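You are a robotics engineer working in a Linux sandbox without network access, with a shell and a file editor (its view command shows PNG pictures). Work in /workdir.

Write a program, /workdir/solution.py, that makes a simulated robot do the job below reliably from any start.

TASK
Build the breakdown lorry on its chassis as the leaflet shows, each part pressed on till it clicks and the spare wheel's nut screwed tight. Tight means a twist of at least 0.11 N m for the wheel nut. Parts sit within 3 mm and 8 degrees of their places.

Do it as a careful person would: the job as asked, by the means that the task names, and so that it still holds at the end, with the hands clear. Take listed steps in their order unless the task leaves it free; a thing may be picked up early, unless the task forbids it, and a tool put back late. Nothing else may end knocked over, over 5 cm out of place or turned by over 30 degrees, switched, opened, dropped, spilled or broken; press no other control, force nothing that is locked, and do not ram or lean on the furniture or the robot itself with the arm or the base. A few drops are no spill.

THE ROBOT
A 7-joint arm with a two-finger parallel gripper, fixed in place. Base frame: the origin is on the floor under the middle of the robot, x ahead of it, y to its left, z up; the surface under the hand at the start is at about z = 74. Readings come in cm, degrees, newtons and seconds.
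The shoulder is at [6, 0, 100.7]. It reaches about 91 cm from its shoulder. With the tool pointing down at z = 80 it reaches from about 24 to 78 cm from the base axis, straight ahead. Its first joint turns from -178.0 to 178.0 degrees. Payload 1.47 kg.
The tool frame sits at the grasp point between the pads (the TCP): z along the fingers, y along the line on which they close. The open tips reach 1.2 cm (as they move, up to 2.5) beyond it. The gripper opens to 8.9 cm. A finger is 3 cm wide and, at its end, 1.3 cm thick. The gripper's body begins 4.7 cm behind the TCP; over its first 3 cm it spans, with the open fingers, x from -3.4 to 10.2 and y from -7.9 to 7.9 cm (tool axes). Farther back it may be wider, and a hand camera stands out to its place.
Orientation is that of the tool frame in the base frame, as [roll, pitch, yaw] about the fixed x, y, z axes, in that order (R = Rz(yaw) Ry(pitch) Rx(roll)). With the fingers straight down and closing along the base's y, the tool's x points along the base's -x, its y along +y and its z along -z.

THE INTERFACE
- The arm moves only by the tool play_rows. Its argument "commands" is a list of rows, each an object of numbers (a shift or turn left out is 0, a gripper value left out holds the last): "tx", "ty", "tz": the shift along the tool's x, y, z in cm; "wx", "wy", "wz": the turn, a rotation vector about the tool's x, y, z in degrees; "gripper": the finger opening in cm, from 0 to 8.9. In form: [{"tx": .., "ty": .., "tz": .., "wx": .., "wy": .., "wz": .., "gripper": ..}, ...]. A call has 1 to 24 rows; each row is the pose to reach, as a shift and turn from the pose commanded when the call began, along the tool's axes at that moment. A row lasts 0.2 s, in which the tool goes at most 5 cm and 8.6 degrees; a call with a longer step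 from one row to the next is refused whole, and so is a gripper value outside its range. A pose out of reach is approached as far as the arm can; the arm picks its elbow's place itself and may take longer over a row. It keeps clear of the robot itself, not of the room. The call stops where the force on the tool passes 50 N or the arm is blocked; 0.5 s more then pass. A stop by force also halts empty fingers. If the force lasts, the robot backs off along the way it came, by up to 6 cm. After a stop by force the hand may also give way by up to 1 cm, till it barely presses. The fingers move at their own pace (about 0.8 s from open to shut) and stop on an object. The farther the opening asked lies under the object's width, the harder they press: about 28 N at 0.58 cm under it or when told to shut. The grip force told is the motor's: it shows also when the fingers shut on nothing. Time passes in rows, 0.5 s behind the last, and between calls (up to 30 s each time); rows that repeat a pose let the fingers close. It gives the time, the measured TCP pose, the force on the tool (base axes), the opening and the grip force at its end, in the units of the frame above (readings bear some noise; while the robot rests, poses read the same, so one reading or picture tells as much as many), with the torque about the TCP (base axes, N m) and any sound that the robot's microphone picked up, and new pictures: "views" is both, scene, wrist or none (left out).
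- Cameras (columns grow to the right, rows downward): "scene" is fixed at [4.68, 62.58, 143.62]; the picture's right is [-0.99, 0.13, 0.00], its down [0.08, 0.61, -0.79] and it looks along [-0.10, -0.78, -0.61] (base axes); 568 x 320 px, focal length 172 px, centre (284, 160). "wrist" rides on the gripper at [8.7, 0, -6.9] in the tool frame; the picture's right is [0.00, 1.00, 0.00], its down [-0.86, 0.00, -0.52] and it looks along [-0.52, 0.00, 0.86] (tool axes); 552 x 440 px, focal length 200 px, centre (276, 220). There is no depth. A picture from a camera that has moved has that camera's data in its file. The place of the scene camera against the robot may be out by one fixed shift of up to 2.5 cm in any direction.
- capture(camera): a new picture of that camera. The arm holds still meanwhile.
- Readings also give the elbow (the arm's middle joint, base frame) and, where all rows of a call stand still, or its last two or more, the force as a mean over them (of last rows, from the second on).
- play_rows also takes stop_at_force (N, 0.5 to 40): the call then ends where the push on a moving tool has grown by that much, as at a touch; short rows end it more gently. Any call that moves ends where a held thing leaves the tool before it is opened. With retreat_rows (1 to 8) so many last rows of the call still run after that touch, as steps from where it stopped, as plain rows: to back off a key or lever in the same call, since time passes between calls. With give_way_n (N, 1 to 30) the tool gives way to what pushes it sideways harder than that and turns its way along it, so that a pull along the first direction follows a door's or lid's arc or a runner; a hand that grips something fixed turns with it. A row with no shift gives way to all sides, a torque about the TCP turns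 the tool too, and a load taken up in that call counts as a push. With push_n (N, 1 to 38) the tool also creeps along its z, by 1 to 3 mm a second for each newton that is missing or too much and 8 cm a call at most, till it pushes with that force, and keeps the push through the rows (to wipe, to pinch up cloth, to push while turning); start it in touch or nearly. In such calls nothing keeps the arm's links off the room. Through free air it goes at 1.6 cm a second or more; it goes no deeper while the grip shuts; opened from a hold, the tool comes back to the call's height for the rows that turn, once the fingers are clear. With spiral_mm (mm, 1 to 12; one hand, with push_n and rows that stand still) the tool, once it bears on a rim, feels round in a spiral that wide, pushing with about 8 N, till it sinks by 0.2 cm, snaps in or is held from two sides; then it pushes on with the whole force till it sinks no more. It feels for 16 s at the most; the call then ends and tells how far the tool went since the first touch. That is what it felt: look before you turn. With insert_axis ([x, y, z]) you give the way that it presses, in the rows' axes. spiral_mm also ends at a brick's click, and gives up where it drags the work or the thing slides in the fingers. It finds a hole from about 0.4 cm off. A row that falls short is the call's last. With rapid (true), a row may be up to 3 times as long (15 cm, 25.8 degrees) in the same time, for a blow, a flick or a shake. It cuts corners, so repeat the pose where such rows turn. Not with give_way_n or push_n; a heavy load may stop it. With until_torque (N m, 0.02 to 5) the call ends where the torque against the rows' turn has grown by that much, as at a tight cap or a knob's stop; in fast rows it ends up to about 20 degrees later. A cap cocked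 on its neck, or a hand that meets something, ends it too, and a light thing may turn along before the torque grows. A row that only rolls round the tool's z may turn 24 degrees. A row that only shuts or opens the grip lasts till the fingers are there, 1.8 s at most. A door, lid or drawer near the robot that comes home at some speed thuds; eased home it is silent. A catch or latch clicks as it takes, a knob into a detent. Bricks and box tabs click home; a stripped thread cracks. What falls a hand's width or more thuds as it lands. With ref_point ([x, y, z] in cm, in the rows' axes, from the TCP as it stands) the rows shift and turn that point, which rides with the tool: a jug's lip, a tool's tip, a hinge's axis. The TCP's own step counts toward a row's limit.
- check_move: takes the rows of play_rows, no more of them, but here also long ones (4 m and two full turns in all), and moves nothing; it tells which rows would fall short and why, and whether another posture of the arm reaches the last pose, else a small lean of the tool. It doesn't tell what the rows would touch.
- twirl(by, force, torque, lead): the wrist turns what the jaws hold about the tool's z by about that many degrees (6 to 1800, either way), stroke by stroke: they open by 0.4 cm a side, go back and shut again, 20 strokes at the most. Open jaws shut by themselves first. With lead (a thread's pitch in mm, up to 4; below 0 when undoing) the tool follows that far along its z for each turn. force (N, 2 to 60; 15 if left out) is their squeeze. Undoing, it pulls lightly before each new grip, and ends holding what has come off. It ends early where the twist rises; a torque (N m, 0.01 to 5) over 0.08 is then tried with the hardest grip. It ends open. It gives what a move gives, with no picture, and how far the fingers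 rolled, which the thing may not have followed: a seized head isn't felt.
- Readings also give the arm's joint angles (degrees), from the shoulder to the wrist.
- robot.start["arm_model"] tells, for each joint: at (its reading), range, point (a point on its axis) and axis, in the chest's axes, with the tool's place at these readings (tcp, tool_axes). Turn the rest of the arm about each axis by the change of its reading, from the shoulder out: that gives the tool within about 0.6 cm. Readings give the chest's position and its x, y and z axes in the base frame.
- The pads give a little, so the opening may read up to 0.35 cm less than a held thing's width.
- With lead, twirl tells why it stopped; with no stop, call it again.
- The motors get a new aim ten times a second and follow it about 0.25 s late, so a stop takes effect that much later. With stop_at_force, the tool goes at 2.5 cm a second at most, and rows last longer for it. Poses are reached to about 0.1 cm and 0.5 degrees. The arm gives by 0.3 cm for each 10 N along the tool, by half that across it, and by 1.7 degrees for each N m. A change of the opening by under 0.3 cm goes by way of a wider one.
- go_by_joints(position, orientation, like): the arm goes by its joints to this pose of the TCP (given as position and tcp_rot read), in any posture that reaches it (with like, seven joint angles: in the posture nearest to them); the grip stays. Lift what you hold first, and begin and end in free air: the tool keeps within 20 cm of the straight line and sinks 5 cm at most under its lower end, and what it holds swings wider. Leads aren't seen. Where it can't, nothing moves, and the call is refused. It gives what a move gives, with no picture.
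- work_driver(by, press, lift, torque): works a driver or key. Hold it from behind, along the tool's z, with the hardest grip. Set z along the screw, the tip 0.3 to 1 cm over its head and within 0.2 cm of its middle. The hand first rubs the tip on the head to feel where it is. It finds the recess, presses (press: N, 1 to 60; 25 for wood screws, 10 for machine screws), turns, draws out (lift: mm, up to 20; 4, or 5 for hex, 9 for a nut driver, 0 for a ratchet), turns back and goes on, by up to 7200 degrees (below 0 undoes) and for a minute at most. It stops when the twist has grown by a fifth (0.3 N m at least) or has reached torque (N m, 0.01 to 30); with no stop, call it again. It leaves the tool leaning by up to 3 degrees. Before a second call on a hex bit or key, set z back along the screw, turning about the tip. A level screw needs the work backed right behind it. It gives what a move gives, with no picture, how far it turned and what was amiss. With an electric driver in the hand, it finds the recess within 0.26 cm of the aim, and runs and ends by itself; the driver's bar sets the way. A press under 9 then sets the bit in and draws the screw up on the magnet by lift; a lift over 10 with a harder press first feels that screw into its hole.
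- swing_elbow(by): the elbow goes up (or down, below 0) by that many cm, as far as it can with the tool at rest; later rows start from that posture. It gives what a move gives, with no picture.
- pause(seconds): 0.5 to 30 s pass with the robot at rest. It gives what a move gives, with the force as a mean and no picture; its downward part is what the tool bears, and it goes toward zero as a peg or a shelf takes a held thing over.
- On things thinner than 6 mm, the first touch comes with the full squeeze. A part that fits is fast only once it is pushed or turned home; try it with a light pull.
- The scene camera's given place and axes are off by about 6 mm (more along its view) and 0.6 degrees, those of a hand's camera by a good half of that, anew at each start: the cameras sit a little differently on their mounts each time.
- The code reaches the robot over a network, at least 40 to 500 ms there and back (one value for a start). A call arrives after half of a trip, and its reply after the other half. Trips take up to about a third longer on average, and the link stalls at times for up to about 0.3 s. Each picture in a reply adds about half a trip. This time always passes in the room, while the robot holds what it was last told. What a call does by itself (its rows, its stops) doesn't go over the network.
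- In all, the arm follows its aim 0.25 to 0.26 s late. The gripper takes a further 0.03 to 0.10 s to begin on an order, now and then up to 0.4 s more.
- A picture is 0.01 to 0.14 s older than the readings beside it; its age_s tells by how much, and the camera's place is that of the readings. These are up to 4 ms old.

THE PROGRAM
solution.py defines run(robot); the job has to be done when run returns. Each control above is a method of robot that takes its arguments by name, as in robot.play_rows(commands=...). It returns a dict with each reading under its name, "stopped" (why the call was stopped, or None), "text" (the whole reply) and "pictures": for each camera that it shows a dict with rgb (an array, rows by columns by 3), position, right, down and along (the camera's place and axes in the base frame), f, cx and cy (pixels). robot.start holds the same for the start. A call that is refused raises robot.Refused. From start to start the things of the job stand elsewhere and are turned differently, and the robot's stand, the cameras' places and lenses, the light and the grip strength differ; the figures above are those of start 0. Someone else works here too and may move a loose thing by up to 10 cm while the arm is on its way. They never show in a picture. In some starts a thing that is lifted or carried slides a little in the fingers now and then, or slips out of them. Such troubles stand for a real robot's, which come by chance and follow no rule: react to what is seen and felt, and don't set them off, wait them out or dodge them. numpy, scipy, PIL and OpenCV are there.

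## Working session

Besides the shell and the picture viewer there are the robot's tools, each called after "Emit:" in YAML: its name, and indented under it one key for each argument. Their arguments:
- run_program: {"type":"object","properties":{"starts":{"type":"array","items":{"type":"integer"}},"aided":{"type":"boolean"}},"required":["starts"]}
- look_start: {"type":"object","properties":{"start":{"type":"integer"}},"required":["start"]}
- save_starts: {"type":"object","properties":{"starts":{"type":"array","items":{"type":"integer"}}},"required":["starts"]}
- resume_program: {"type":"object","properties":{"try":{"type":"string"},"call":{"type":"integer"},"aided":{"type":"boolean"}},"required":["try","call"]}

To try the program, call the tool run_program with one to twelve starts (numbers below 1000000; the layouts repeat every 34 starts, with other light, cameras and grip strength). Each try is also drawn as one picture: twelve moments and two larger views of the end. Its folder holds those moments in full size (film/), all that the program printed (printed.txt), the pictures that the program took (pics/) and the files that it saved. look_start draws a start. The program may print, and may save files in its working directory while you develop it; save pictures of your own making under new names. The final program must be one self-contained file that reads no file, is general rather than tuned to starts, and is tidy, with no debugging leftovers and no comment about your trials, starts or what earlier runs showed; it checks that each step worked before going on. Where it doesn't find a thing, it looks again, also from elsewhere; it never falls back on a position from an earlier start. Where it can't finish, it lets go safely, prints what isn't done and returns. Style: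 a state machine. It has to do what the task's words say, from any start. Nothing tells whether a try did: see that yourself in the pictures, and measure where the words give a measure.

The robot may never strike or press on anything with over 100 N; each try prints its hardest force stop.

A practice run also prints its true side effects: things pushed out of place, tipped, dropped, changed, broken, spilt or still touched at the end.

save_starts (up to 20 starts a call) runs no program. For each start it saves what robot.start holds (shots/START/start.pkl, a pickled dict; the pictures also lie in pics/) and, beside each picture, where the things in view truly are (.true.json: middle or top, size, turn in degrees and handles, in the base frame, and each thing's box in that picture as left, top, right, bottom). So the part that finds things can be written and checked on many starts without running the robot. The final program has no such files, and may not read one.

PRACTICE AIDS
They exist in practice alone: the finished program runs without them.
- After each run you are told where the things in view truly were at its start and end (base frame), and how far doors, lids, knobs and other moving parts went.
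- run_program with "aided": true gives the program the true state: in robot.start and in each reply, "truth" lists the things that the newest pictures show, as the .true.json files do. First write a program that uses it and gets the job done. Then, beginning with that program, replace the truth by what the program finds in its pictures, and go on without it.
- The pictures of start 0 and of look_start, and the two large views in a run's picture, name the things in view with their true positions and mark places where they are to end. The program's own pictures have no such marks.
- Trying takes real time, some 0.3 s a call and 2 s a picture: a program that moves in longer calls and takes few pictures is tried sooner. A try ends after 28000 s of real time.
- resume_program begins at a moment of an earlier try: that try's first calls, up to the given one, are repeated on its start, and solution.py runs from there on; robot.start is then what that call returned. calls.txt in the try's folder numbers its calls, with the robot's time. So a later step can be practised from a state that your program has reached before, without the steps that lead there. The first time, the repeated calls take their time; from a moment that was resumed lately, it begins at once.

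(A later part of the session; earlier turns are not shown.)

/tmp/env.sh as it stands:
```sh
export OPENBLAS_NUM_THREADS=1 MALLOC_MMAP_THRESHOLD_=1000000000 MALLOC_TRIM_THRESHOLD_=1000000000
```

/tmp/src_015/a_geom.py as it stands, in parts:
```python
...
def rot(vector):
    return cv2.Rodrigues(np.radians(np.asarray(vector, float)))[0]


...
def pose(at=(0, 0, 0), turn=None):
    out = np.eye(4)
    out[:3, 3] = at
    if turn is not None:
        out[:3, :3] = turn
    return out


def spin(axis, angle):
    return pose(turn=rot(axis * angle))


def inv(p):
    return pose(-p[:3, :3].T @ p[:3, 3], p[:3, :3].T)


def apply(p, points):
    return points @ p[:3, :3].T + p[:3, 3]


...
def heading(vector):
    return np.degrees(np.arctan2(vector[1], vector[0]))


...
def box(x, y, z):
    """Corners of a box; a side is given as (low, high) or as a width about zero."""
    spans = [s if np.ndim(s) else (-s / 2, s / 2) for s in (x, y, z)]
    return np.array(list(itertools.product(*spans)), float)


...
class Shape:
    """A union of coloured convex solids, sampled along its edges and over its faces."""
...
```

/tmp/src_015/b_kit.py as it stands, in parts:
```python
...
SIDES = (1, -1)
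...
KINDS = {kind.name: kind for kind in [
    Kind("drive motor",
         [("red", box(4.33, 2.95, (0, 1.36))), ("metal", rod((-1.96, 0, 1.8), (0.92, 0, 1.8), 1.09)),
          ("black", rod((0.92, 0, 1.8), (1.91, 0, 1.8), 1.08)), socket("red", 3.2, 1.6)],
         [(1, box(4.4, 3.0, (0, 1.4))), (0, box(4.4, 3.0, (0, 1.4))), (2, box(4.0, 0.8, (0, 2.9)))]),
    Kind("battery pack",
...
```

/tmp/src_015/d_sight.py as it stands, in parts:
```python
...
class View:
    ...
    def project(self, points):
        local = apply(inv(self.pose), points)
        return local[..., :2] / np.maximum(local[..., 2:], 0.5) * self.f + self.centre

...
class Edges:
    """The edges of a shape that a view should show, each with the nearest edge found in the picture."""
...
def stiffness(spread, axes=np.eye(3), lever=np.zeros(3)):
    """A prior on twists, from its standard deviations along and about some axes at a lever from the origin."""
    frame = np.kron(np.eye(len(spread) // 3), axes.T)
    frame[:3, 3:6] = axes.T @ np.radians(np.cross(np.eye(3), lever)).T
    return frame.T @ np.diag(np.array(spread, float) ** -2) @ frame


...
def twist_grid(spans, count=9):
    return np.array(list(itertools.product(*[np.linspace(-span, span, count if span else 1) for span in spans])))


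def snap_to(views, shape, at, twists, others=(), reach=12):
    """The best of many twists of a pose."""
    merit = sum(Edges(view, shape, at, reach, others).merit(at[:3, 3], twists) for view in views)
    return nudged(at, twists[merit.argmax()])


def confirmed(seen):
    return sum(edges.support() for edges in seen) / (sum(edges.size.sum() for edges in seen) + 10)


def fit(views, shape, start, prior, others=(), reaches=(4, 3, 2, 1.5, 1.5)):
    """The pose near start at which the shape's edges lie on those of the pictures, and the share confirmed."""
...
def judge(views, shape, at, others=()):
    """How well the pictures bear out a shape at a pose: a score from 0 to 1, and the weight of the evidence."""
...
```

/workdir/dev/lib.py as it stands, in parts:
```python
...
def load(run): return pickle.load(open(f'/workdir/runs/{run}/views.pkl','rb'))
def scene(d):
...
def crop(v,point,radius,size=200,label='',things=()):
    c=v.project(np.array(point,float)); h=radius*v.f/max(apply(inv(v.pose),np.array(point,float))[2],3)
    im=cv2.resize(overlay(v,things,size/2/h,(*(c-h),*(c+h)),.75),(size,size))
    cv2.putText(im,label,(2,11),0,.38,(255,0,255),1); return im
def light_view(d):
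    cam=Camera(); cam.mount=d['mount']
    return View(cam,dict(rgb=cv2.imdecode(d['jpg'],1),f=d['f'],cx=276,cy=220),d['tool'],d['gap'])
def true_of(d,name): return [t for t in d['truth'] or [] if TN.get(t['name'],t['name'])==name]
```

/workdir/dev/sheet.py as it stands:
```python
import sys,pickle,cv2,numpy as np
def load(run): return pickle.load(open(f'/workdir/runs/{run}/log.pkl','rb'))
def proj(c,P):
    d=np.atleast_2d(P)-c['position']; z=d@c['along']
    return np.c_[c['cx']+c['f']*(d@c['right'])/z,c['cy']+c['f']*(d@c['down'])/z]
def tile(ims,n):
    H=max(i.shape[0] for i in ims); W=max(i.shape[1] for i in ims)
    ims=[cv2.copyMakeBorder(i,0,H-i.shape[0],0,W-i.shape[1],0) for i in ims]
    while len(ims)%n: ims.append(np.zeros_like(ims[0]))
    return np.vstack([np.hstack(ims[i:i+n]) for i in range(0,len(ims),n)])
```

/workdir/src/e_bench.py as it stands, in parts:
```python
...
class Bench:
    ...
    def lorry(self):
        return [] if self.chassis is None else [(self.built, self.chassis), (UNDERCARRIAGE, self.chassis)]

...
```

View /tmp/o.png

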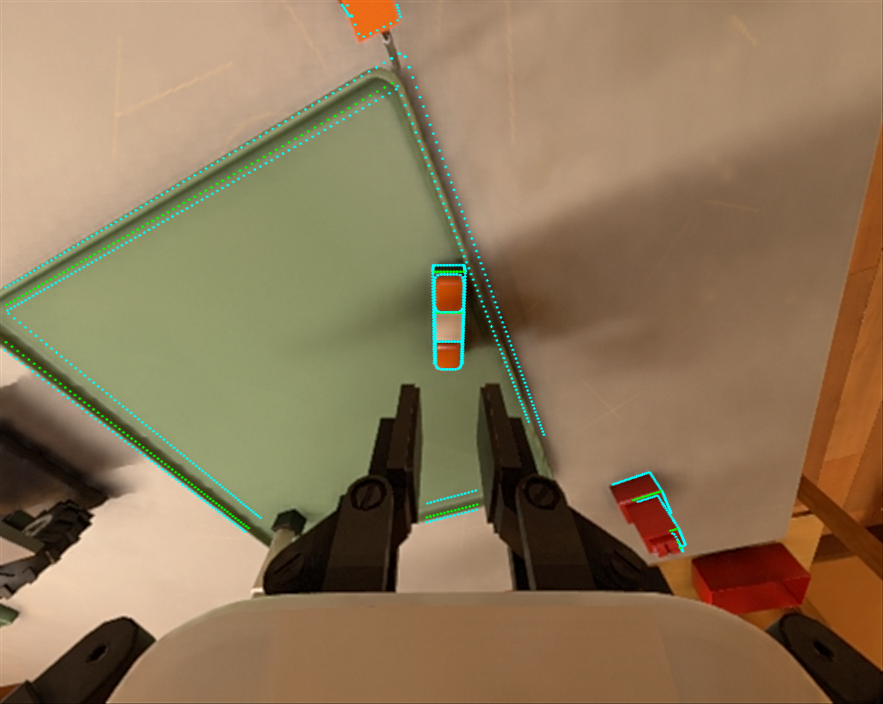

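```bash
cd /workdir; . /tmp/env.sh; cat > dev/q1.py <<'E'
from lib import *
import json
c=Counter()
for f in glob.glob('/workdir/shots/*/pics/*.true.json'):
    d=json.load(open(f)); d=d if isinstance(d,list) else d.get('things',d)
    for t in d:
        if 'tray' in t['name']: c[t['name'],tuple(t['size'])]+=1
print(c)
for run in sorted(glob.glob('/workdir/runs/017_*')):
    L=load(run.split('/')[-1]); d=[d for d in L if d['state']=='locate'][0]
    T={t['name']:t for e in L[:14] for t in e['truth'] if 'tray' in t['name']}
    for h,a in d['trays']:
        t=min(T.values(),key=lambda t:np.linalg.norm(t['centre']-a[:3,3])); print(run[-7:],h[:2],(a[:3,3]-t['centre'])[:2],round(heading(a[:,0])-t['yaw'],1))
E
python dev/q1.py; sed -n 60,235p src/a_geom.py
```

```text
Counter({('crane parts tray', (25.0, 26.0, 1.2)): 24, ('cab parts tray', (25.0, 26.0, 1.2)): 14})
start16 [12.9 12.6] [ 0.  -0.1] 90.0
start16 [12.9 12.6] [ 0.  -0.3] 90.0
start20 [13.5 12.6] [ 0.2 -0.1] 90.0
start20 [12.9 12.9] [0.1 0. ] 90.0
start21 [12.9 12.9] [0. 0.] 90.0
start21 [12.9 12.6] [0.  0.1] 90.0
start23 [13.5 12.6] [0.2 0.1] 90.0
start23 [13.2 12.9] [-0.1  0. ] 90.0
start24 [12.9 12.6] [0.  0.1] 90.0
start24 [12.9 12.6] [ 0.  -0.3] 90.0
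start26 [12.6 13.2] [ 0.3 -0.3] 180.0
start26 [12.6 12.9] [0.  0.1] 180.0
start27 [12.6 13.2] [0.1 0.1] 180.0
start27 [13.2 12.6] [ 0.1 -0.3] 90.0
start29 [13.42 12.91] [ 0.08 -0.14] 90.4
start29 [12.6 13.2] [-0.1  0.1] 180.0
_start9 [13.24 12.82] [0.1 0.1] 90.0
_start9 [13.24 13.03] [0.05 0.15] 90.0
    return np.degrees(np.arctan2(vector[1], vector[0]))


def wrap(angle):
    return (angle + 180) % 360 - 180


def unit(vectors):
    return vectors / np.maximum(np.linalg.norm(vectors, axis=-1, keepdims=True), 1e-9)


def between(a, b):
    return np.degrees(np.arccos(np.clip(unit(a) @ unit(b), -1, 1)))


def aligning(a, b):
    """The shortest rotation that takes direction a to direction b."""
    axis = np.cross(a, b)
    if np.linalg.norm(axis) < 1e-6:
        axis = np.cross(a, X if abs(a[0]) < 0.9 else Y)
    return rot(unit(axis) * between(a, b))


def evenly(weights, count):
    """Indices spread over the weights in proportion."""
    return np.searchsorted(np.cumsum(weights), (np.arange(count) + 0.5) / count * weights.sum())


def facing_down(yaw):
    return rot(Z * yaw) @ rot(X * 180)


# -------------------------------------------------------------- solid shapes

# Each paint as a streak in the chroma plane (red - green, yellow - blue; the table is neutral):
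# its two ends, its width, its range of brightness against the table, and how telling a match is.
PAINTS = {
    "red": ((0.22, 0.14), (0.76, 0.46), 0.06, (0.2, 2.0), 1.0),
    "orange": ((0.2, 0.21), (0.57, 0.58), 0.07, (0.3, 2.0), 1.0),
    "yellow": ((0.0, 0.35), (0.2, 0.74), 0.13, (0.42, 2.5), 1.0),
    "blue": ((-0.08, -0.27), (-0.22, -0.58), 0.08, (0.1, 2.0), 1.0),
    "black": ((-0.04, 0.0), (0.1, 0.28), 0.13, (-1, 0.45), 1.0),
    "glass": ((0.1, 0.4), (0.5, 0.42), 0.2, (-1, 0.5), 1.0),
    "purple": ((0.04, 0.0), (0.25, 0.15), 0.1, (0.2, 0.85), 1.0),
    "grey": ((-0.03, -0.08), (0.1, 0.25), 0.07, (0.35, 0.9), 0.8),
    "white": ((-0.1, -0.18), (0.1, 0.22), 0.06, (0.4, 3.0), 0.7),
    "metal": ((-0.08, -0.15), (0.2, 0.35), 0.08, (0.3, 3.0), 0.7),
    "tray": ((-0.19, 0.05), (-0.15, 0.2), 0.055, (0.3, 1.3), 1.0),
    "table": ((-0.04, -0.06), (0.06, 0.1), 0.05, (0.42, 1.6), 1.0),
}
COLOURS = list(PAINTS)


def box(x, y, z):
    """Corners of a box; a side is given as (low, high) or as a width about zero."""
    spans = [s if np.ndim(s) else (-s / 2, s / 2) for s in (x, y, z)]
    return np.array(list(itertools.product(*spans)), float)


def rounded(corners, radius):
    middle = corners.mean(0)
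    bulge = unit(np.array(list(itertools.product((0, 1), repeat=3))[1:], float)) * radius
    return np.vstack([c + np.sign(c - middle) * (bulge - radius) for c in corners])


def rod(start, end, radius, sides=24):
    start, end = np.array(start, float), np.array(end, float)
    angles = np.arange(sides) * 2 * np.pi / sides
    ring = radius * np.c_[np.cos(angles), np.sin(angles), 0 * angles] @ aligning(Z, unit(end - start)).T
    return np.vstack([start + ring, end + ring])


def stud(x, y, z, width, height, bevel):
    top = width - 2 * bevel
    return np.vstack([box(width, width, (0, height - bevel)), box(top, top, (height, height))[::2]]) + (x, y, z)


class Shape:
    """A union of coloured convex solids, sampled along its edges and over its faces."""

    def __init__(self, solids, spacing=0.15):
        self.solids = [points for _, points in solids]
        self.vertices = np.vstack(self.solids)
        planes, edges, skin, self.first = [], [], [], []
        for colour, points in solids:
            hull = ConvexHull(points)
            self.first.append(sum(map(len, planes)))
            planes.append(np.unique(hull.equations.round(5), axis=0))
            for face, corners in enumerate(hull.simplices):
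                normal = hull.equations[face, :3]
                skin += [(*p, *normal, COLOURS.index(colour)) for p in self._scatter(points[corners], 2 * spacing)]
                for k, other in enumerate(hull.neighbors[face]):
                    beside = hull.equations[other, :3]
                    if other < face or normal @ beside > 0.9999:
                        continue
                    i, j = np.delete(corners, k)
                    along = points[j] - points[i]
                    count = max(1, round(np.linalg.norm(along) / spacing))
                    for t in (np.arange(count) + 0.5) / count:
                        edges.append((*(points[i] + t * along), *unit(along), *normal, *beside,
                                      np.linalg.norm(along) / count))
        self.planes = np.vstack(planes)
        edges, skin = np.array(edges), np.reshape(skin, (-1, 7))
        bare = ~self.contains(skin[:, :3] + 0.01 * skin[:, 3:6])
        self.skin, self.skin_normal, self.skin_colour = skin[bare, :3], skin[bare, 3:6], skin[bare, 6].astype(int)
        edges = edges[~self._seams(edges[:, :3], edges[:, 6:9], edges[:, 9:12])]
        self.edge, self.along, self.left, self.right = np.split(edges[:, :12], 4, axis=1)
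        self.length = edges[:, 12]
        self.crease = (self.left * self.right).sum(1) < 0.6
        self.low, self.high = self.vertices.min(0), self.vertices.max(0)
        self.middle = (self.low + self.high) / 2
        self.radius = np.linalg.norm(self.vertices - self.middle, axis=1).max()
        cloud = np.vstack([self.edge, self.skin])
        self.cloud = cloud[np.unique(np.round(cloud / 0.35), axis=0, return_index=True)[1]]

    @staticmethod
    def _scatter(triangle, spacing):
        a, b, c = triangle
        random = np.random.default_rng(int(abs(triangle @ (7, 31, 101)).sum() * 100))
        count = int(np.linalg.norm(np.cross(b - a, c - a)) / 2 / spacing ** 2 + random.random())
        uv = (random.random(2) + np.arange(count)[:, None] * (0.75488, 0.56984)) % 1
        uv = np.where(uv.sum(1, keepdims=True) > 1, 1 - uv, uv)
        return a + uv @ (b - a, c - a)

    def _seams(self, points, left, right):
        """Which edge samples lie where two solids meet flush."""
        buried = [self.contains(points + 0.004 * (a - b)) for a, b in ((left, right), (right, left))]
        square = np.abs((left * right).sum(1)) < 0.1
        return square & (buried[0] != buried[1]) & ~self.contains(points + 0.004 * (left + right))

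    def depth(self, points):
        """How far each point lies outside the shape (a lower bound); negative inside."""
        heights = points @ self.planes[:, :3].T + self.planes[:, 3]
        return np.maximum.reduceat(heights, self.first, axis=1).min(1)

    def contains(self, points):
        return self.depth(points) < 0

    def hides(self, points, eye, skin=0.012):
        """Which points the shape hides from the eye."""
        if not len(points):
            return np.zeros(0, bool)
        here = (points @ self.planes[:, :3].T + self.planes[:, 3] + skin).astype(np.float32)
        there = (self.planes[:, :3] @ eye + self.planes[:, 3] + skin).astype(np.float32)
        drop = here - there
        cut = here / np.where(np.abs(drop) < 1e-6, 1e-6, drop)
        enter = np.maximum.reduceat(np.where(drop > -1e-6, cut, 0), self.first, axis=1)
        leave = np.minimum.reduceat(np.where(drop > -1e-6, 1, cut), self.first, axis=1)
        return (np.maximum(enter, 0) < np.minimum(leave, 1)).any(1)

    def edges_seen(self, eye):
        """Indices of the edge samples seen from the eye, and which of them are on an outline."""
        sight = unit(eye - self.edge)
        a, b = (sight * self.left).sum(1), (sight * self.right).sum(1)
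        outline = a * b < 0
        index = np.flatnonzero(outline | self.crease & (np.minimum(a, b) > 0.05))
        index = index[~self.hides(self.edge[index], eye)]
        return index, outline[index]

    def skin_seen(self, eye):
        index = np.flatnonzero((unit(eye - self.skin) * self.skin_normal).sum(1) > 0.2)
        return index[~self.hides(self.skin[index], eye)]

    @cached_property
    def aspects(self):
        """For directions all round: the direction, a few edge samples, their run, a few face samples, their paint."""
        heights, turns = np.linspace(-0.99, 0.99, 140), np.arange(140) * 2.39996
        directions = np.c_[np.sqrt(1 - heights ** 2)[:, None] * np.c_[np.cos(turns), np.sin(turns)], heights]
        edges, faces = [], []
        for direction in directions:
            index, outline = self.edges_seen(self.middle + 35 * direction)
            edges.append(index[evenly(self.length[index] * np.where(outline, 1, 0.4), 28)])
            index = self.skin_seen(self.middle + 35 * direction)
            faces.append(index[evenly(self.skin_normal[index] @ direction + 0.3, 20)])
        edges, faces = np.array(edges), np.array(faces)
        return directions, self.edge[edges], self.along[edges], self.skin[faces], self.skin_colour[faces]
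```

```bash
cd /workdir; . /tmp/env.sh; cat > dev/q1.py <<'E'
from lib import *
def rim(x,y,w,h=1.2,fl=0.4):
    return Shape([("tray", box((s*(x-w),s*x),2*y,(0,h))) for s in SIDES]+[("tray",box(2*x,(s*(y-w),s*y),(0,h))) for s in SIDES]+[("tray",box(2*x,2*y,(0,fl)))],0.3)
D=[]
for run in ('017_start24','017_start16','017_start29','017_start27'):
    L=load(run)
    for d in [d for d in L if d['state'] in('approach','locate')][::5]:
        for t in d['truth']:
            if 'tray' in t['name'] and np.linalg.norm(t['centre'][:2]-d['tool'][:2,3])<20: D.append((light_view(d),pose((*t['centre'][:2],74),rot(Z*t['yaw']))))
print(len(D))
for x,y,w in [(12.5,13,.6),(13,12.5,.6),(12.5,13,.4),(12.5,13,.3),(12.5,13,.5),(12.5,13,.8),(12.4,12.9,.4),(12.6,13.1,.6),(12.7,13.2,.6),(12.4,12.9,.6)]:
    sh=rim(x,y,w); print(x,y,w,'%.3f'%confirmed([Edges(v,sh,at,1.5) for v,at in D]))
sh=rim(12.5,13,.5)
ims=[]
for v,at in D[::4][:4]:
    c=min(apply(at,box(25,26,(0,1))),key=lambda c:np.linalg.norm(v.project(c)-(276,180)))
    ims.append(np.vstack([crop(v,c,3,330),crop(v,c,3,330,'',[(sh,at)])]))
cv2.imwrite('/tmp/o.png',np.hstack(ims))
E
python dev/q1.py
```

```text
27
12.5 13 0.6 0.390
13 12.5 0.6 0.245
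12.5 13 0.4 0.401
12.5 13 0.3 0.499
12.5 13 0.5 0.377
12.5 13 0.8 0.388
12.4 12.9 0.4 0.412
12.6 13.1 0.6 0.185
12.7 13.2 0.6 0.133
12.4 12.9 0.6 0.424
```

View /tmp/o.png

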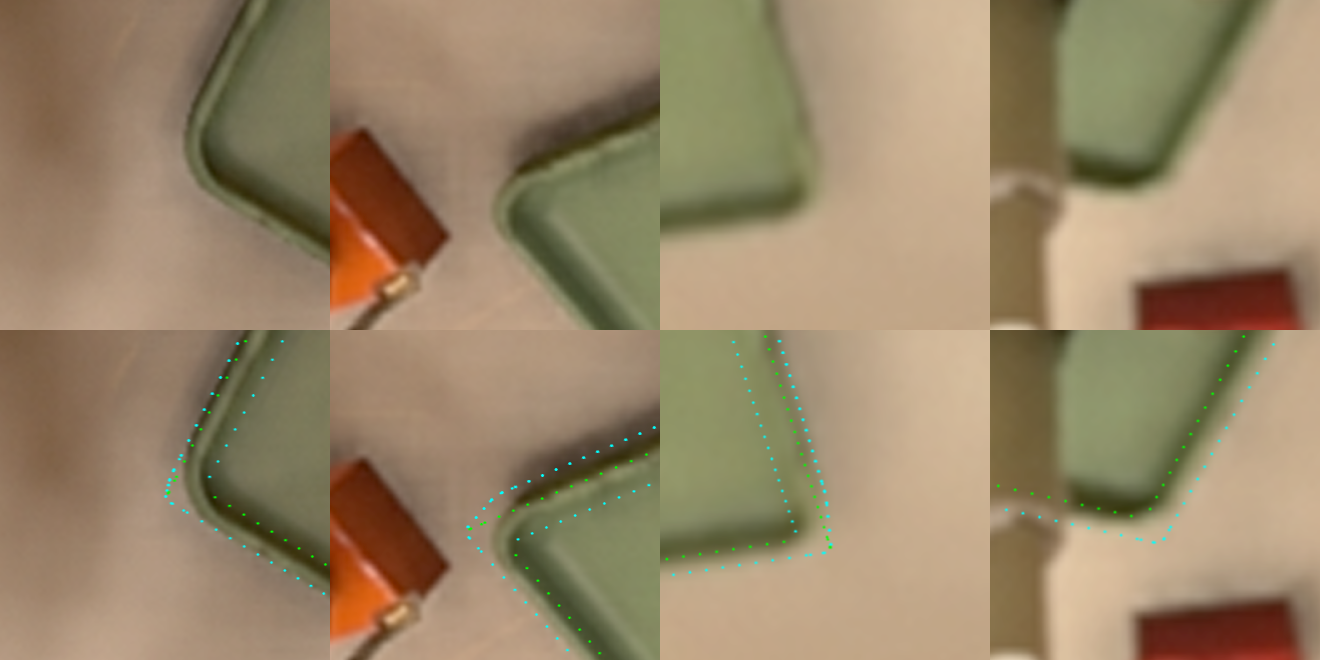

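```bash
cd /workdir; . /tmp/env.sh; cat > dev/q1.py <<'E'
from lib import *
def rim(x,y,w,h=1.2,fl=0.4):
    return Shape([("tray", box((s*(x-w),s*x),2*y,(0,h))) for s in SIDES]+[("tray",box(2*x,(s*(y-w),s*y),(0,h))) for s in SIDES],0.3)
SH={'rim.6':rim(12.5,13,.6),'top':Shape([("tray",box(25,26,(1.17,1.2)))],.3),'flare':Shape([("tray",np.vstack([box(24.9,25.9,(1.15,1.2)),box(24.2,25.2,(0,.1))]))],.3)}
R={k:[] for k in SH}
for run in sorted(glob.glob('/workdir/runs/017_*')):
    L=load(run.split('/')[-1]); d=[d for d in L if d['state']=='locate'][0]; _,B=scene(d)
    T={t['name']:t for e in L[:14] for t in e['truth'] if 'tray' in t['name']}
    V=[light_view(dict(e,mount=d['mount'])) for e in L if e['state']=='survey'][:13]
    for h,a in d['trays']:
        t=min(T.values(),key=lambda t:np.linalg.norm(t['centre']-a[:3,3])); out=[]
        for k,sh in SH.items():
            t0=time.time(); near=[v for v in V if np.linalg.norm(v.eye-a[:3,3])<45]; F=[]
            for turn in(0,90):
                at=snap_to(near,sh,a@spin(Z,turn),twist_grid((.6,.6,0,0,0,2),5),B.lorry(),6)
                F.append(fit(near,sh,at,stiffness((1,1,.001,.001,.001,2)),B.lorry(),(3,2,1.5)))
            at,s=max(F,key=lambda f:f[1]); e=np.r_[(at[:3,3]-t['centre'])[:2],(heading(at[:,0])-t['yaw']+90)%180-90]; R[k].append(e); out.append(f'{k} {e} {s:.2f}/{min(f[1] for f in F):.2f}')
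        print(run[-7:],len(near),*out,'%.1fs'%(time.time()-t0))
for k in R: print(k,np.abs(R[k]).max(0),np.std(R[k],0))
E
python dev/q1.py
```

```text
start16 7 rim.6 [ 0.32  0.1  90.  ] 0.40/0.37 top [-0.08 -0.06 -0.17] 0.61/0.57 flare [-0.08 -0.02 -0.03] 0.68/0.48 0.3s
start16 4 rim.6 [ -0.35  -0.03 -89.25] 0.39/0.31 top [-0.01 -0.    0.09] 0.57/0.55 flare [-0.05 -0.04  0.74] 0.58/0.43 0.2s
start20 6 rim.6 [ 0.17 -0.05 -1.04] 0.35/0.31 top [ 0.13  0.06 -0.68] 0.59/0.40 flare [ 0.21  0.14 -0.2 ] 0.61/0.39 0.4s
start20 6 rim.6 [0.12 0.01 0.02] 0.44/0.41 top [-0.3  -0.48 89.97] 0.66/0.58 flare [0.01 0.07 0.62] 0.58/0.46 0.3s
start21 6 rim.6 [-0.04 -0.02  0.99] 0.40/0.35 top [-0.07 -0.03 -0.19] 0.60/0.47 flare [-0.08  0.02  0.03] 0.62/0.44 0.3s
start21 6 rim.6 [ 0.01 -0.12 -0.08] 0.42/0.37 top [-0.   -0.06 -0.07] 0.59/0.45 flare [ 0.   -0.13  0.09] 0.58/0.40 0.4s
start23 6 rim.6 [-0.09  0.05  0.03] 0.39/0.38 top [-0.13  0.09  0.23] 0.58/0.49 flare [-0.12  0.08  0.85] 0.55/0.39 0.4s
start23 5 rim.6 [-0.07 -0.01  0.15] 0.38/0.31 top [-0.03 -0.05  0.19] 0.61/0.50 flare [-0.01  0.02  0.19] 0.67/0.49 0.3s
start24 6 rim.6 [ 0.03 -0.11 -0.16] 0.42/0.36 top [ 0.01 -0.11 -0.1 ] 0.60/0.47 flare [ 0.03 -0.13 -0.04] 0.63/0.42 0.4s
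start24 6 rim.6 [ 0.   -0.23 -0.06] 0.38/0.38 top [-0.02 -0.02 -0.14] 0.59/0.54 flare [-0.08  0.    0.02] 0.61/0.48 0.4s
start26 6 rim.6 [-0.04 -0.03 -0.13] 0.36/0.32 top [-0.09 -0.   -0.31] 0.59/0.51 flare [-0.08  0.05 -0.58] 0.62/0.42 0.4s
start26 7 rim.6 [-0.02 -0.14 -0.56] 0.34/0.28 top [-0.02 -0.12 -0.56] 0.45/0.43 flare [-0.01 -0.15 -0.09] 0.48/0.39 0.4s
start27 6 rim.6 [ 0.07 -0.1  -0.05] 0.37/0.35 top [-0.13 -0.07 -0.26] 0.54/0.45 flare [-0.1  -0.09 -0.16] 0.55/0.44 0.3s
start27 6 rim.6 [  0.36   0.05 -89.99] 0.39/0.34 top [-0.15 -0.02  0.03] 0.56/0.47 flare [-0.1   0.02  0.05] 0.60/0.39 0.3s
start29 5 rim.6 [ 0.07 -0.14  0.17] 0.39/0.37 top [ 0.06 -0.11  0.1 ] 0.59/0.56 flare [-0.15 -0.07  0.01] 0.59/0.48 0.3s
start29 6 rim.6 [0.18 0.04 0.05] 0.36/0.34 top [-0.12 -0.11 -0.8 ] 0.51/0.47 flare [-0.04 -0.11 -0.19] 0.57/0.43 0.4s
_start9 5 rim.6 [-0.5   0.4  -0.05] 0.41/0.35 top [ 0.47 -0.22 89.96] 0.58/0.57 flare [-0.2   0.13 -0.23] 0.67/0.41 0.3s
_start9 5 rim.6 [ 0.06  0.1  -0.03] 0.44/0.36 top [ 0.04  0.09 -0.01] 0.74/0.54 flare [ 0.06 -0.1  -0.38] 0.65/0.46 0.4s
rim.6 [ 0.5  0.4 90. ] [ 0.2   0.13 36.3 ]
top [ 0.47  0.48 89.97] [ 0.15  0.12 28.33]
flare [0.21 0.15 0.85] [0.09 0.09 0.36]
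```

```bash
cd /workdir; . /tmp/env.sh; cat > dev/q1.py <<'E'
from lib import *
L=load('017_start26'); ims=[]; k=KINDS['seat']
for d in L:
    if 110<=d['call']<=190 and d['state'] in('grip','align') and d['call'] in (116,117,118,119,152,153,154,155,186,187,188,189):
        v=light_view(d); at=d['tool']@inv(d['plan'][0])
        ims.append(np.vstack([crop(v,apply(at,k.shape.middle),3.2,240,f"{d['call']} {d['state']} %.2f"%judge([v],k.shape,at)[0]),crop(v,apply(at,k.shape.middle),3.2,240,'',[(k.shape,at)])]))
cv2.imwrite('/tmp/o.png',np.hstack(ims))
E
python dev/q1.py; grep -A14 "==== seat try 1" runs/017_start26/trace.txt | tail -14 | cut -c1-170
```

```text
     ! 81 locate None pop [0.0, -0.6, 0.0] [36.8, 29.81, 85.98] 
[83 250s] locate>prepare  views 2 score 0.84 up 1.00 est-true [0.04 0.   0.  ] -1.2 tilt 0 lead 244
[83 250s] prepare>approach final True w 2.4 q 1.72 skew 0 lean 0 tip [-0.05  0.    1.15]
[91 269s] approach>grip  above 0.80
[93 273s] grip>carry gap 2.38 force 24.0
[95 279s] align>press chassis [ 0.05 -0.02  0.2 ] est-true [ 0.02 -0.07  0.05] 0.4 tilt 0 hand 0.98 n644 track 0.66
     ! 100 press None snap [-0.5, 0.0, 2.9] [55.48, -10.11, 84.28] 
[100 287s] press>release off [-0.04 -0.01  0.08] F [-0.5  0.   2.9]
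[102 292s] release>choose est-true [ 0.02 -0.05 -0.04] -0.1 tilt 0 shown 0.73
[102 292s] choose>inspect ==== seat try 0
[105 301s] inspect>choose  track 0.63 kept 4/4
[105 301s] choose>locate ==== seat try 2
[108 312s] locate>prepare  views 2 score 0.83 up 1.00 est-true [-0.03  0.04  0.  ] 0.0 tilt 0 lead 206
[108 312s] prepare>approach final True w 1.0 q 0.86 skew 0 lean 0 tip [ 0.6  -0.    3.05]
```

View /tmp/o.png

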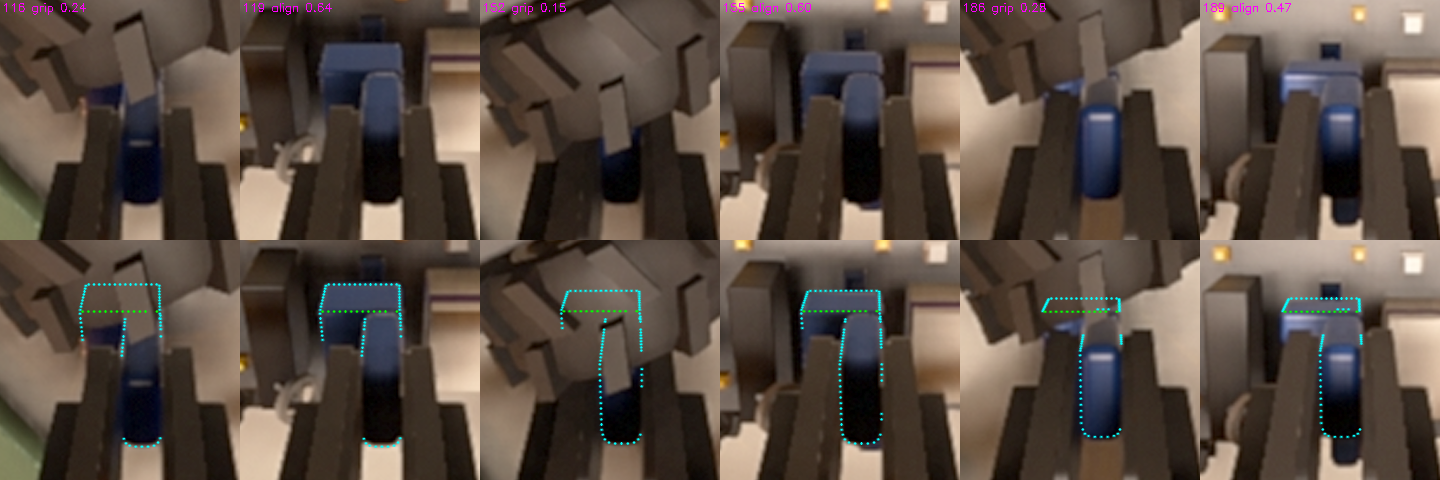

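```bash
cd /workdir; . /tmp/env.sh; cat runs/01[457]_*/trace.txt | grep '^     !' | grep -v snap | grep -v ' None \[' | cut -c1-150; grep -h '^     !' runs/01[457]_*/trace.txt | grep snap | awk '{print $3}' | sort | uniq -c; grep -B12 -A1 " pop " runs/017_start26/trace.txt | cut -c1-160; cat > dev/q1.py <<'E'
from lib import *
L=load('017_start26'); last={}
for d in L:
    for t in d['truth']:
        k=(t['centre'],t['yaw'],t['tilt'])
        if t['name'] in('dashboard','drive motor','battery pack','lorry chassis') and last.get(t['name'])!=k and d['call']<215: last[t['name']]=k; print(d['call'],d['state'],t['name'],k)
E
python dev/q1.py
```

```text
     ! 77 release None pop [-0.3, -0.2, -0.3] [58.01, -1.89, 89.69] 
     ! 75 release None pop [0.7, -0.3, 0.0] [57.91, 8.12, 89.83] 
     ! 284 set_down None pop, pop, pop [-11.5, 6.5, 0.0] [26.41, 60.39, 80.92] 
     ! 245 carry stopped in row 11: the held thing left the tool; thud [0.7, -1.4, -0.1] [55.27, 22.56, 91.65] LEFT
     ! 88 carry stopped in row 15: the held thing left the tool; thud [-0.7, 1.2, -0.3] [60.91, -5.85, 89.36] LEFT
     ! 81 locate None pop [0.0, -0.6, 0.0] [36.8, 29.81, 85.98] 
     ! 80 locate None pop [-0.3, 0.3, -0.2] [57.15, 13.95, 86.27] 
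      2 feel
    337 press
[58 188s] release>choose est-true [-0.05 -0.05 -0.04] 0.6 tilt 0 shown 0.64
[58 188s] choose>locate ==== dashboard try 1
[61 199s] locate>prepare  views 2 score 0.70 up 1.00 est-true [ 0.03  0.05 -0.  ] -0.3 tilt 0 lead 129
[61 199s] prepare>approach final True w 1.4 q 1.51 skew 0 lean 0 tip [0.   1.1  1.25]
[68 215s] approach>grip  above 0.67
[70 218s] grip>carry gap 1.41 force 24.0
[73 226s] align>press chassis [0.02 0.02 0.1 ] est-true [-0.01 -0.   -0.07] 0.4 tilt 1 hand 0.87 n790 track 0.66
     ! 78 press None snap [2.9, -0.2, 3.4] [58.14, -6.93, 84.29] 
[78 234s] press>release off [ 0.11  0.01 -0.02] F [ 2.9 -0.2  3.4]
     ! 80 release stopped in row 5: the force on the tool changed  None [0.5, 0.0, 0.5] [57.99, -6.85, 85.48] 
[80 238s] release>choose est-true [-0.07  0.   -0.04] -0.3 tilt 0 shown 0.59
[80 238s] choose>locate ==== seat try 1
     ! 81 locate None pop [0.0, -0.6, 0.0] [36.8, 29.81, 85.98] 
[83 250s] locate>prepare  views 2 score 0.84 up 1.00 est-true [0.04 0.   0.  ] -1.2 tilt 0 lead 244
2 survey drive motor ([55.0, 26.8, 75.8], -87.0, 0)
2 survey dashboard ([46.7, 24.7, 76.3], 25.0, 0)
2 survey battery pack ([42.7, -4.6, 75.3], 131.0, 0)
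5 survey lorry chassis ([57.0, -12.0, 78.9], -90.0, 0)
28 align battery pack ([56.9, -13.3, 84.8], 89.0, 0)
36 release battery pack ([57.0, -13.3, 81.9], 90.0, 0)
47 grip drive motor ([55.0, 26.7, 75.9], -87.0, 0)
50 align drive motor ([57.1, -2.0, 85.2], -91.0, 0)
58 release drive motor ([57.0, -2.0, 82.1], -91.0, 0)
73 align dashboard ([56.9, -7.3, 85.4], -91.0, 1)
80 release dashboard ([57.0, -7.3, 82.5], -90.0, 0)
81 locate drive motor ([56.9, -2.0, 82.1], -90.0, 0)
81 locate dashboard ([56.9, -7.3, 82.5], -90.0, 0)
83 locate lorry chassis ([56.9, -12.0, 78.9], -90.0, 0)
102 release battery pack ([56.9, -13.3, 81.9], 90.0, 0)
```

```bash
cd /workdir; . /tmp/env.sh; for f in runs/01[457]_*/trace.txt; do awk -v f=$(echo $f | cut -d/ -f2) '/====/{k=$0; sub(/.*==== /,"",k)} /prepare>approach/{p=$0; sub(/.*final/,"",p)} /^     !.*(release|pop)/{print f, k, "|", p, "|", substr($0,7,130)}' $f; done | sed 's/  */ /g' | cut -c1-220; echo; grep -h -A2 "==== dashboard" runs/01[457]_*/trace.txt | grep "final True" | sed 's/.*final True//; s/q [-0-9.]* //' | sort | uniq -c
```

```text
015_start15 dashboard try 1 | True w 1.4 q 1.50 skew 0 lean 0 tip [0. 1.1 1.25] | 77 release None pop [-0.3, -0.2, -0.3] [58.01, -1.89, 89.69] 
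015_start17 dashboard try 1 | True w 1.4 q 1.54 skew 0 lean 0 tip [0. 1.1 1.25] | 75 release None pop [0.7, -0.3, 0.0] [57.91, 8.12, 89.83] 
015_start9 light bar try 1 | False w 5.2 q 0.00 skew 15 lean 50 tip [0.77 0. 1.47] | 284 set_down None pop, pop, pop [-11.5, 6.5, 0.0] [26.41, 60.39, 80.92] 
017_start26 dashboard try 1 | True w 1.4 q 1.51 skew 0 lean 0 tip [0. 1.1 1.25] | 80 release stopped in row 5: the force on the tool changed None [0.5, 0.0, 0.5] [57.99, -6.85, 85.48] 
017_start26 seat try 1 | True w 1.4 q 1.51 skew 0 lean 0 tip [0. 1.1 1.25] | 81 locate None pop [0.0, -0.6, 0.0] [36.8, 29.81, 85.98] 
017_start29 dashboard try 1 | True w 1.4 q 1.50 skew 0 lean 0 tip [0. 1.1 1.25] | 79 release stopped in row 5: the force on the tool changed None [-0.2, 0.7, -0.4] [67.98, 8.12, 86.13] 
017_start29 seat try 1 | True w 1.4 q 1.50 skew 0 lean 0 tip [0. 1.1 1.25] | 80 locate None pop [-0.3, 0.3, -0.2] [57.15, 13.95, 86.27] 

     24  w 1.4 skew 0 lean 0 tip [0.   1.1  1.25]
      1  w 5.2 skew 0 lean 0 tip [0.   0.   1.25]
      2  w 5.2 skew 0 lean 0 tip [0.8  0.   1.25]
```

```bash
cd /workdir; . /tmp/env.sh; cat > dev/q1.py <<'E'
from lib import *
ims=[]; k=KINDS['dashboard']
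for run in sorted(glob.glob('/workdir/runs/017_*')):
    L=load(run.split('/')[-1])
    for d in L:
        if d['part'] and d['part'][0]=='dashboard' and d['state'] in('align','release'):
            t=true_of(d,'dashboard'); ch=d['chassis']; loc=inv(ch)@d['tool']
            print(run[-7:],d['call'],d['state'],'gap',d['gap'],'tool in chassis',loc[:3,3],'toolx',loc[:3,0],[(apply(inv(ch),np.array(x['centre'])),x['yaw'],x['tilt'],x['foot_top_z']) for x in t])
            if run[-2:] in('26','29','27') :
                v=light_view(d); ims.append(crop(v,apply(ch,np.array([-5.1,0,2.5+3*(d['state']=='align')])),4.5,400,f"{run[-7:]} {d['call']} {d['state']}"))
cv2.imwrite('/tmp/o.png',np.vstack([np.hstack(ims[0::2]),np.hstack(ims[1::2])]))
E
python dev/q1.py
```

```text
start16 75 align gap 5.21 tool in chassis [-4.35 -0.02  6.42] toolx [-1. -0. -0.] [(array([-4.71,  0.  ,  4.79]), -90.0, 0, [83.5, 87.3])]
start16 82 release gap 6.6 tool in chassis [-4.27  0.02  8.91] toolx [-1. -0.  0.] [(array([-4.7 , -0.01,  1.89]), -90.0, 0, [80.6, 84.4])]
start20 70 align gap 1.4 tool in chassis [-5.15  1.16  6.86] toolx [-0.  1.  0.] [(array([-4.76, -0.06,  4.84]), -90.0, 2, [83.4, 87.4])]
start20 77 release gap 2.41 tool in chassis [-5.14  1.37  9.48] toolx [-0.    1.   -0.04] [(array([-4.73,  0.06,  1.94]), -90.0, 0, [80.6, 84.4])]
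start21 73 align gap 1.42 tool in chassis [-5.08  1.12  6.73] toolx [-0.01  1.   -0.  ] [(array([-4.75, -0.02,  4.8 ]), -90.0, 1, [83.5, 87.3])]
start21 80 release gap 2.22 tool in chassis [-5.15  1.09  9.1 ] toolx [0. 1. 0.] [(array([-4.76,  0.01,  1.9 ]), -90.0, 0, [80.6, 84.4])]
start23 70 align gap 1.39 tool in chassis [-5.05  1.16  6.71] toolx [ 0.  1. -0.] [(array([-4.72,  0.09,  4.83]), -90.0, 1, [83.6, 87.5])]
start23 77 release gap 2.2 tool in chassis [-4.9   1.19  9.14] toolx [-0.    1.   -0.01] [(array([-4.76,  0.05,  1.83]), -89.0, 0, [80.6, 84.4])]
start24 69 align gap 1.42 tool in chassis [-5.07  1.1   6.69] toolx [0. 1. 0.] [(array([-4.74,  0.01,  4.86]), -90.0, 1, [83.4, 87.3])]
start24 76 release gap 2.24 tool in chassis [-5.21  1.16  9.09] toolx [0. 1. 0.] [(array([-4.73,  0.02,  1.96]), -90.0, 0, [80.6, 84.4])]
start26 73 align gap 1.41 tool in chassis [-5.11  1.11  6.61] toolx [ 0.    1.   -0.01] [(array([-4.75, -0.01,  4.84]), -91.0, 1, [83.5, 87.3])]
start26 80 release gap 2.02 tool in chassis [-5.19  1.06  4.92] toolx [0. 1. 0.] [(array([-4.74,  0.07,  1.94]), -90.0, 0, [80.6, 84.4])]
start27 77 align gap 1.42 tool in chassis [-5.1   1.08  6.81] toolx [-0.  1. -0.] [(array([-4.78,  0.01,  4.91]), -90.0, 0, [83.6, 87.4])]
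start27 84 release gap 2.2 tool in chassis [-5.16  1.14  9.25] toolx [ 0.    1.   -0.01] [(array([-4.8 ,  0.03,  1.91]), -90.0, 0, [80.6, 84.4])]
start29 72 align gap 1.39 tool in chassis [-5.13  1.08  6.84] toolx [-0.  1.  0.] [(array([-4.79, -0.07,  5.03]), -90.0, 0, [83.7, 87.5])]
start29 79 release gap 2.21 tool in chassis [-5.11  1.    5.56] toolx [ 0.  1. -0.] [(array([-4.79,  0.02,  1.93]), -90.0, 0, [80.6, 84.4])]
_start9 71 align gap 1.41 tool in chassis [-5.08  1.15  6.72] toolx [0. 1. 0.] [(array([-4.68,  0.06,  4.83]), -45.0, 0, [83.5, 87.4])]
_start9 78 release gap 2.21 tool in chassis [-5.1   1.09  9.14] toolx [-0.  1. -0.] [(array([-4.75, -0.  ,  1.93]), -45.0, 0, [80.6, 84.4])]
```

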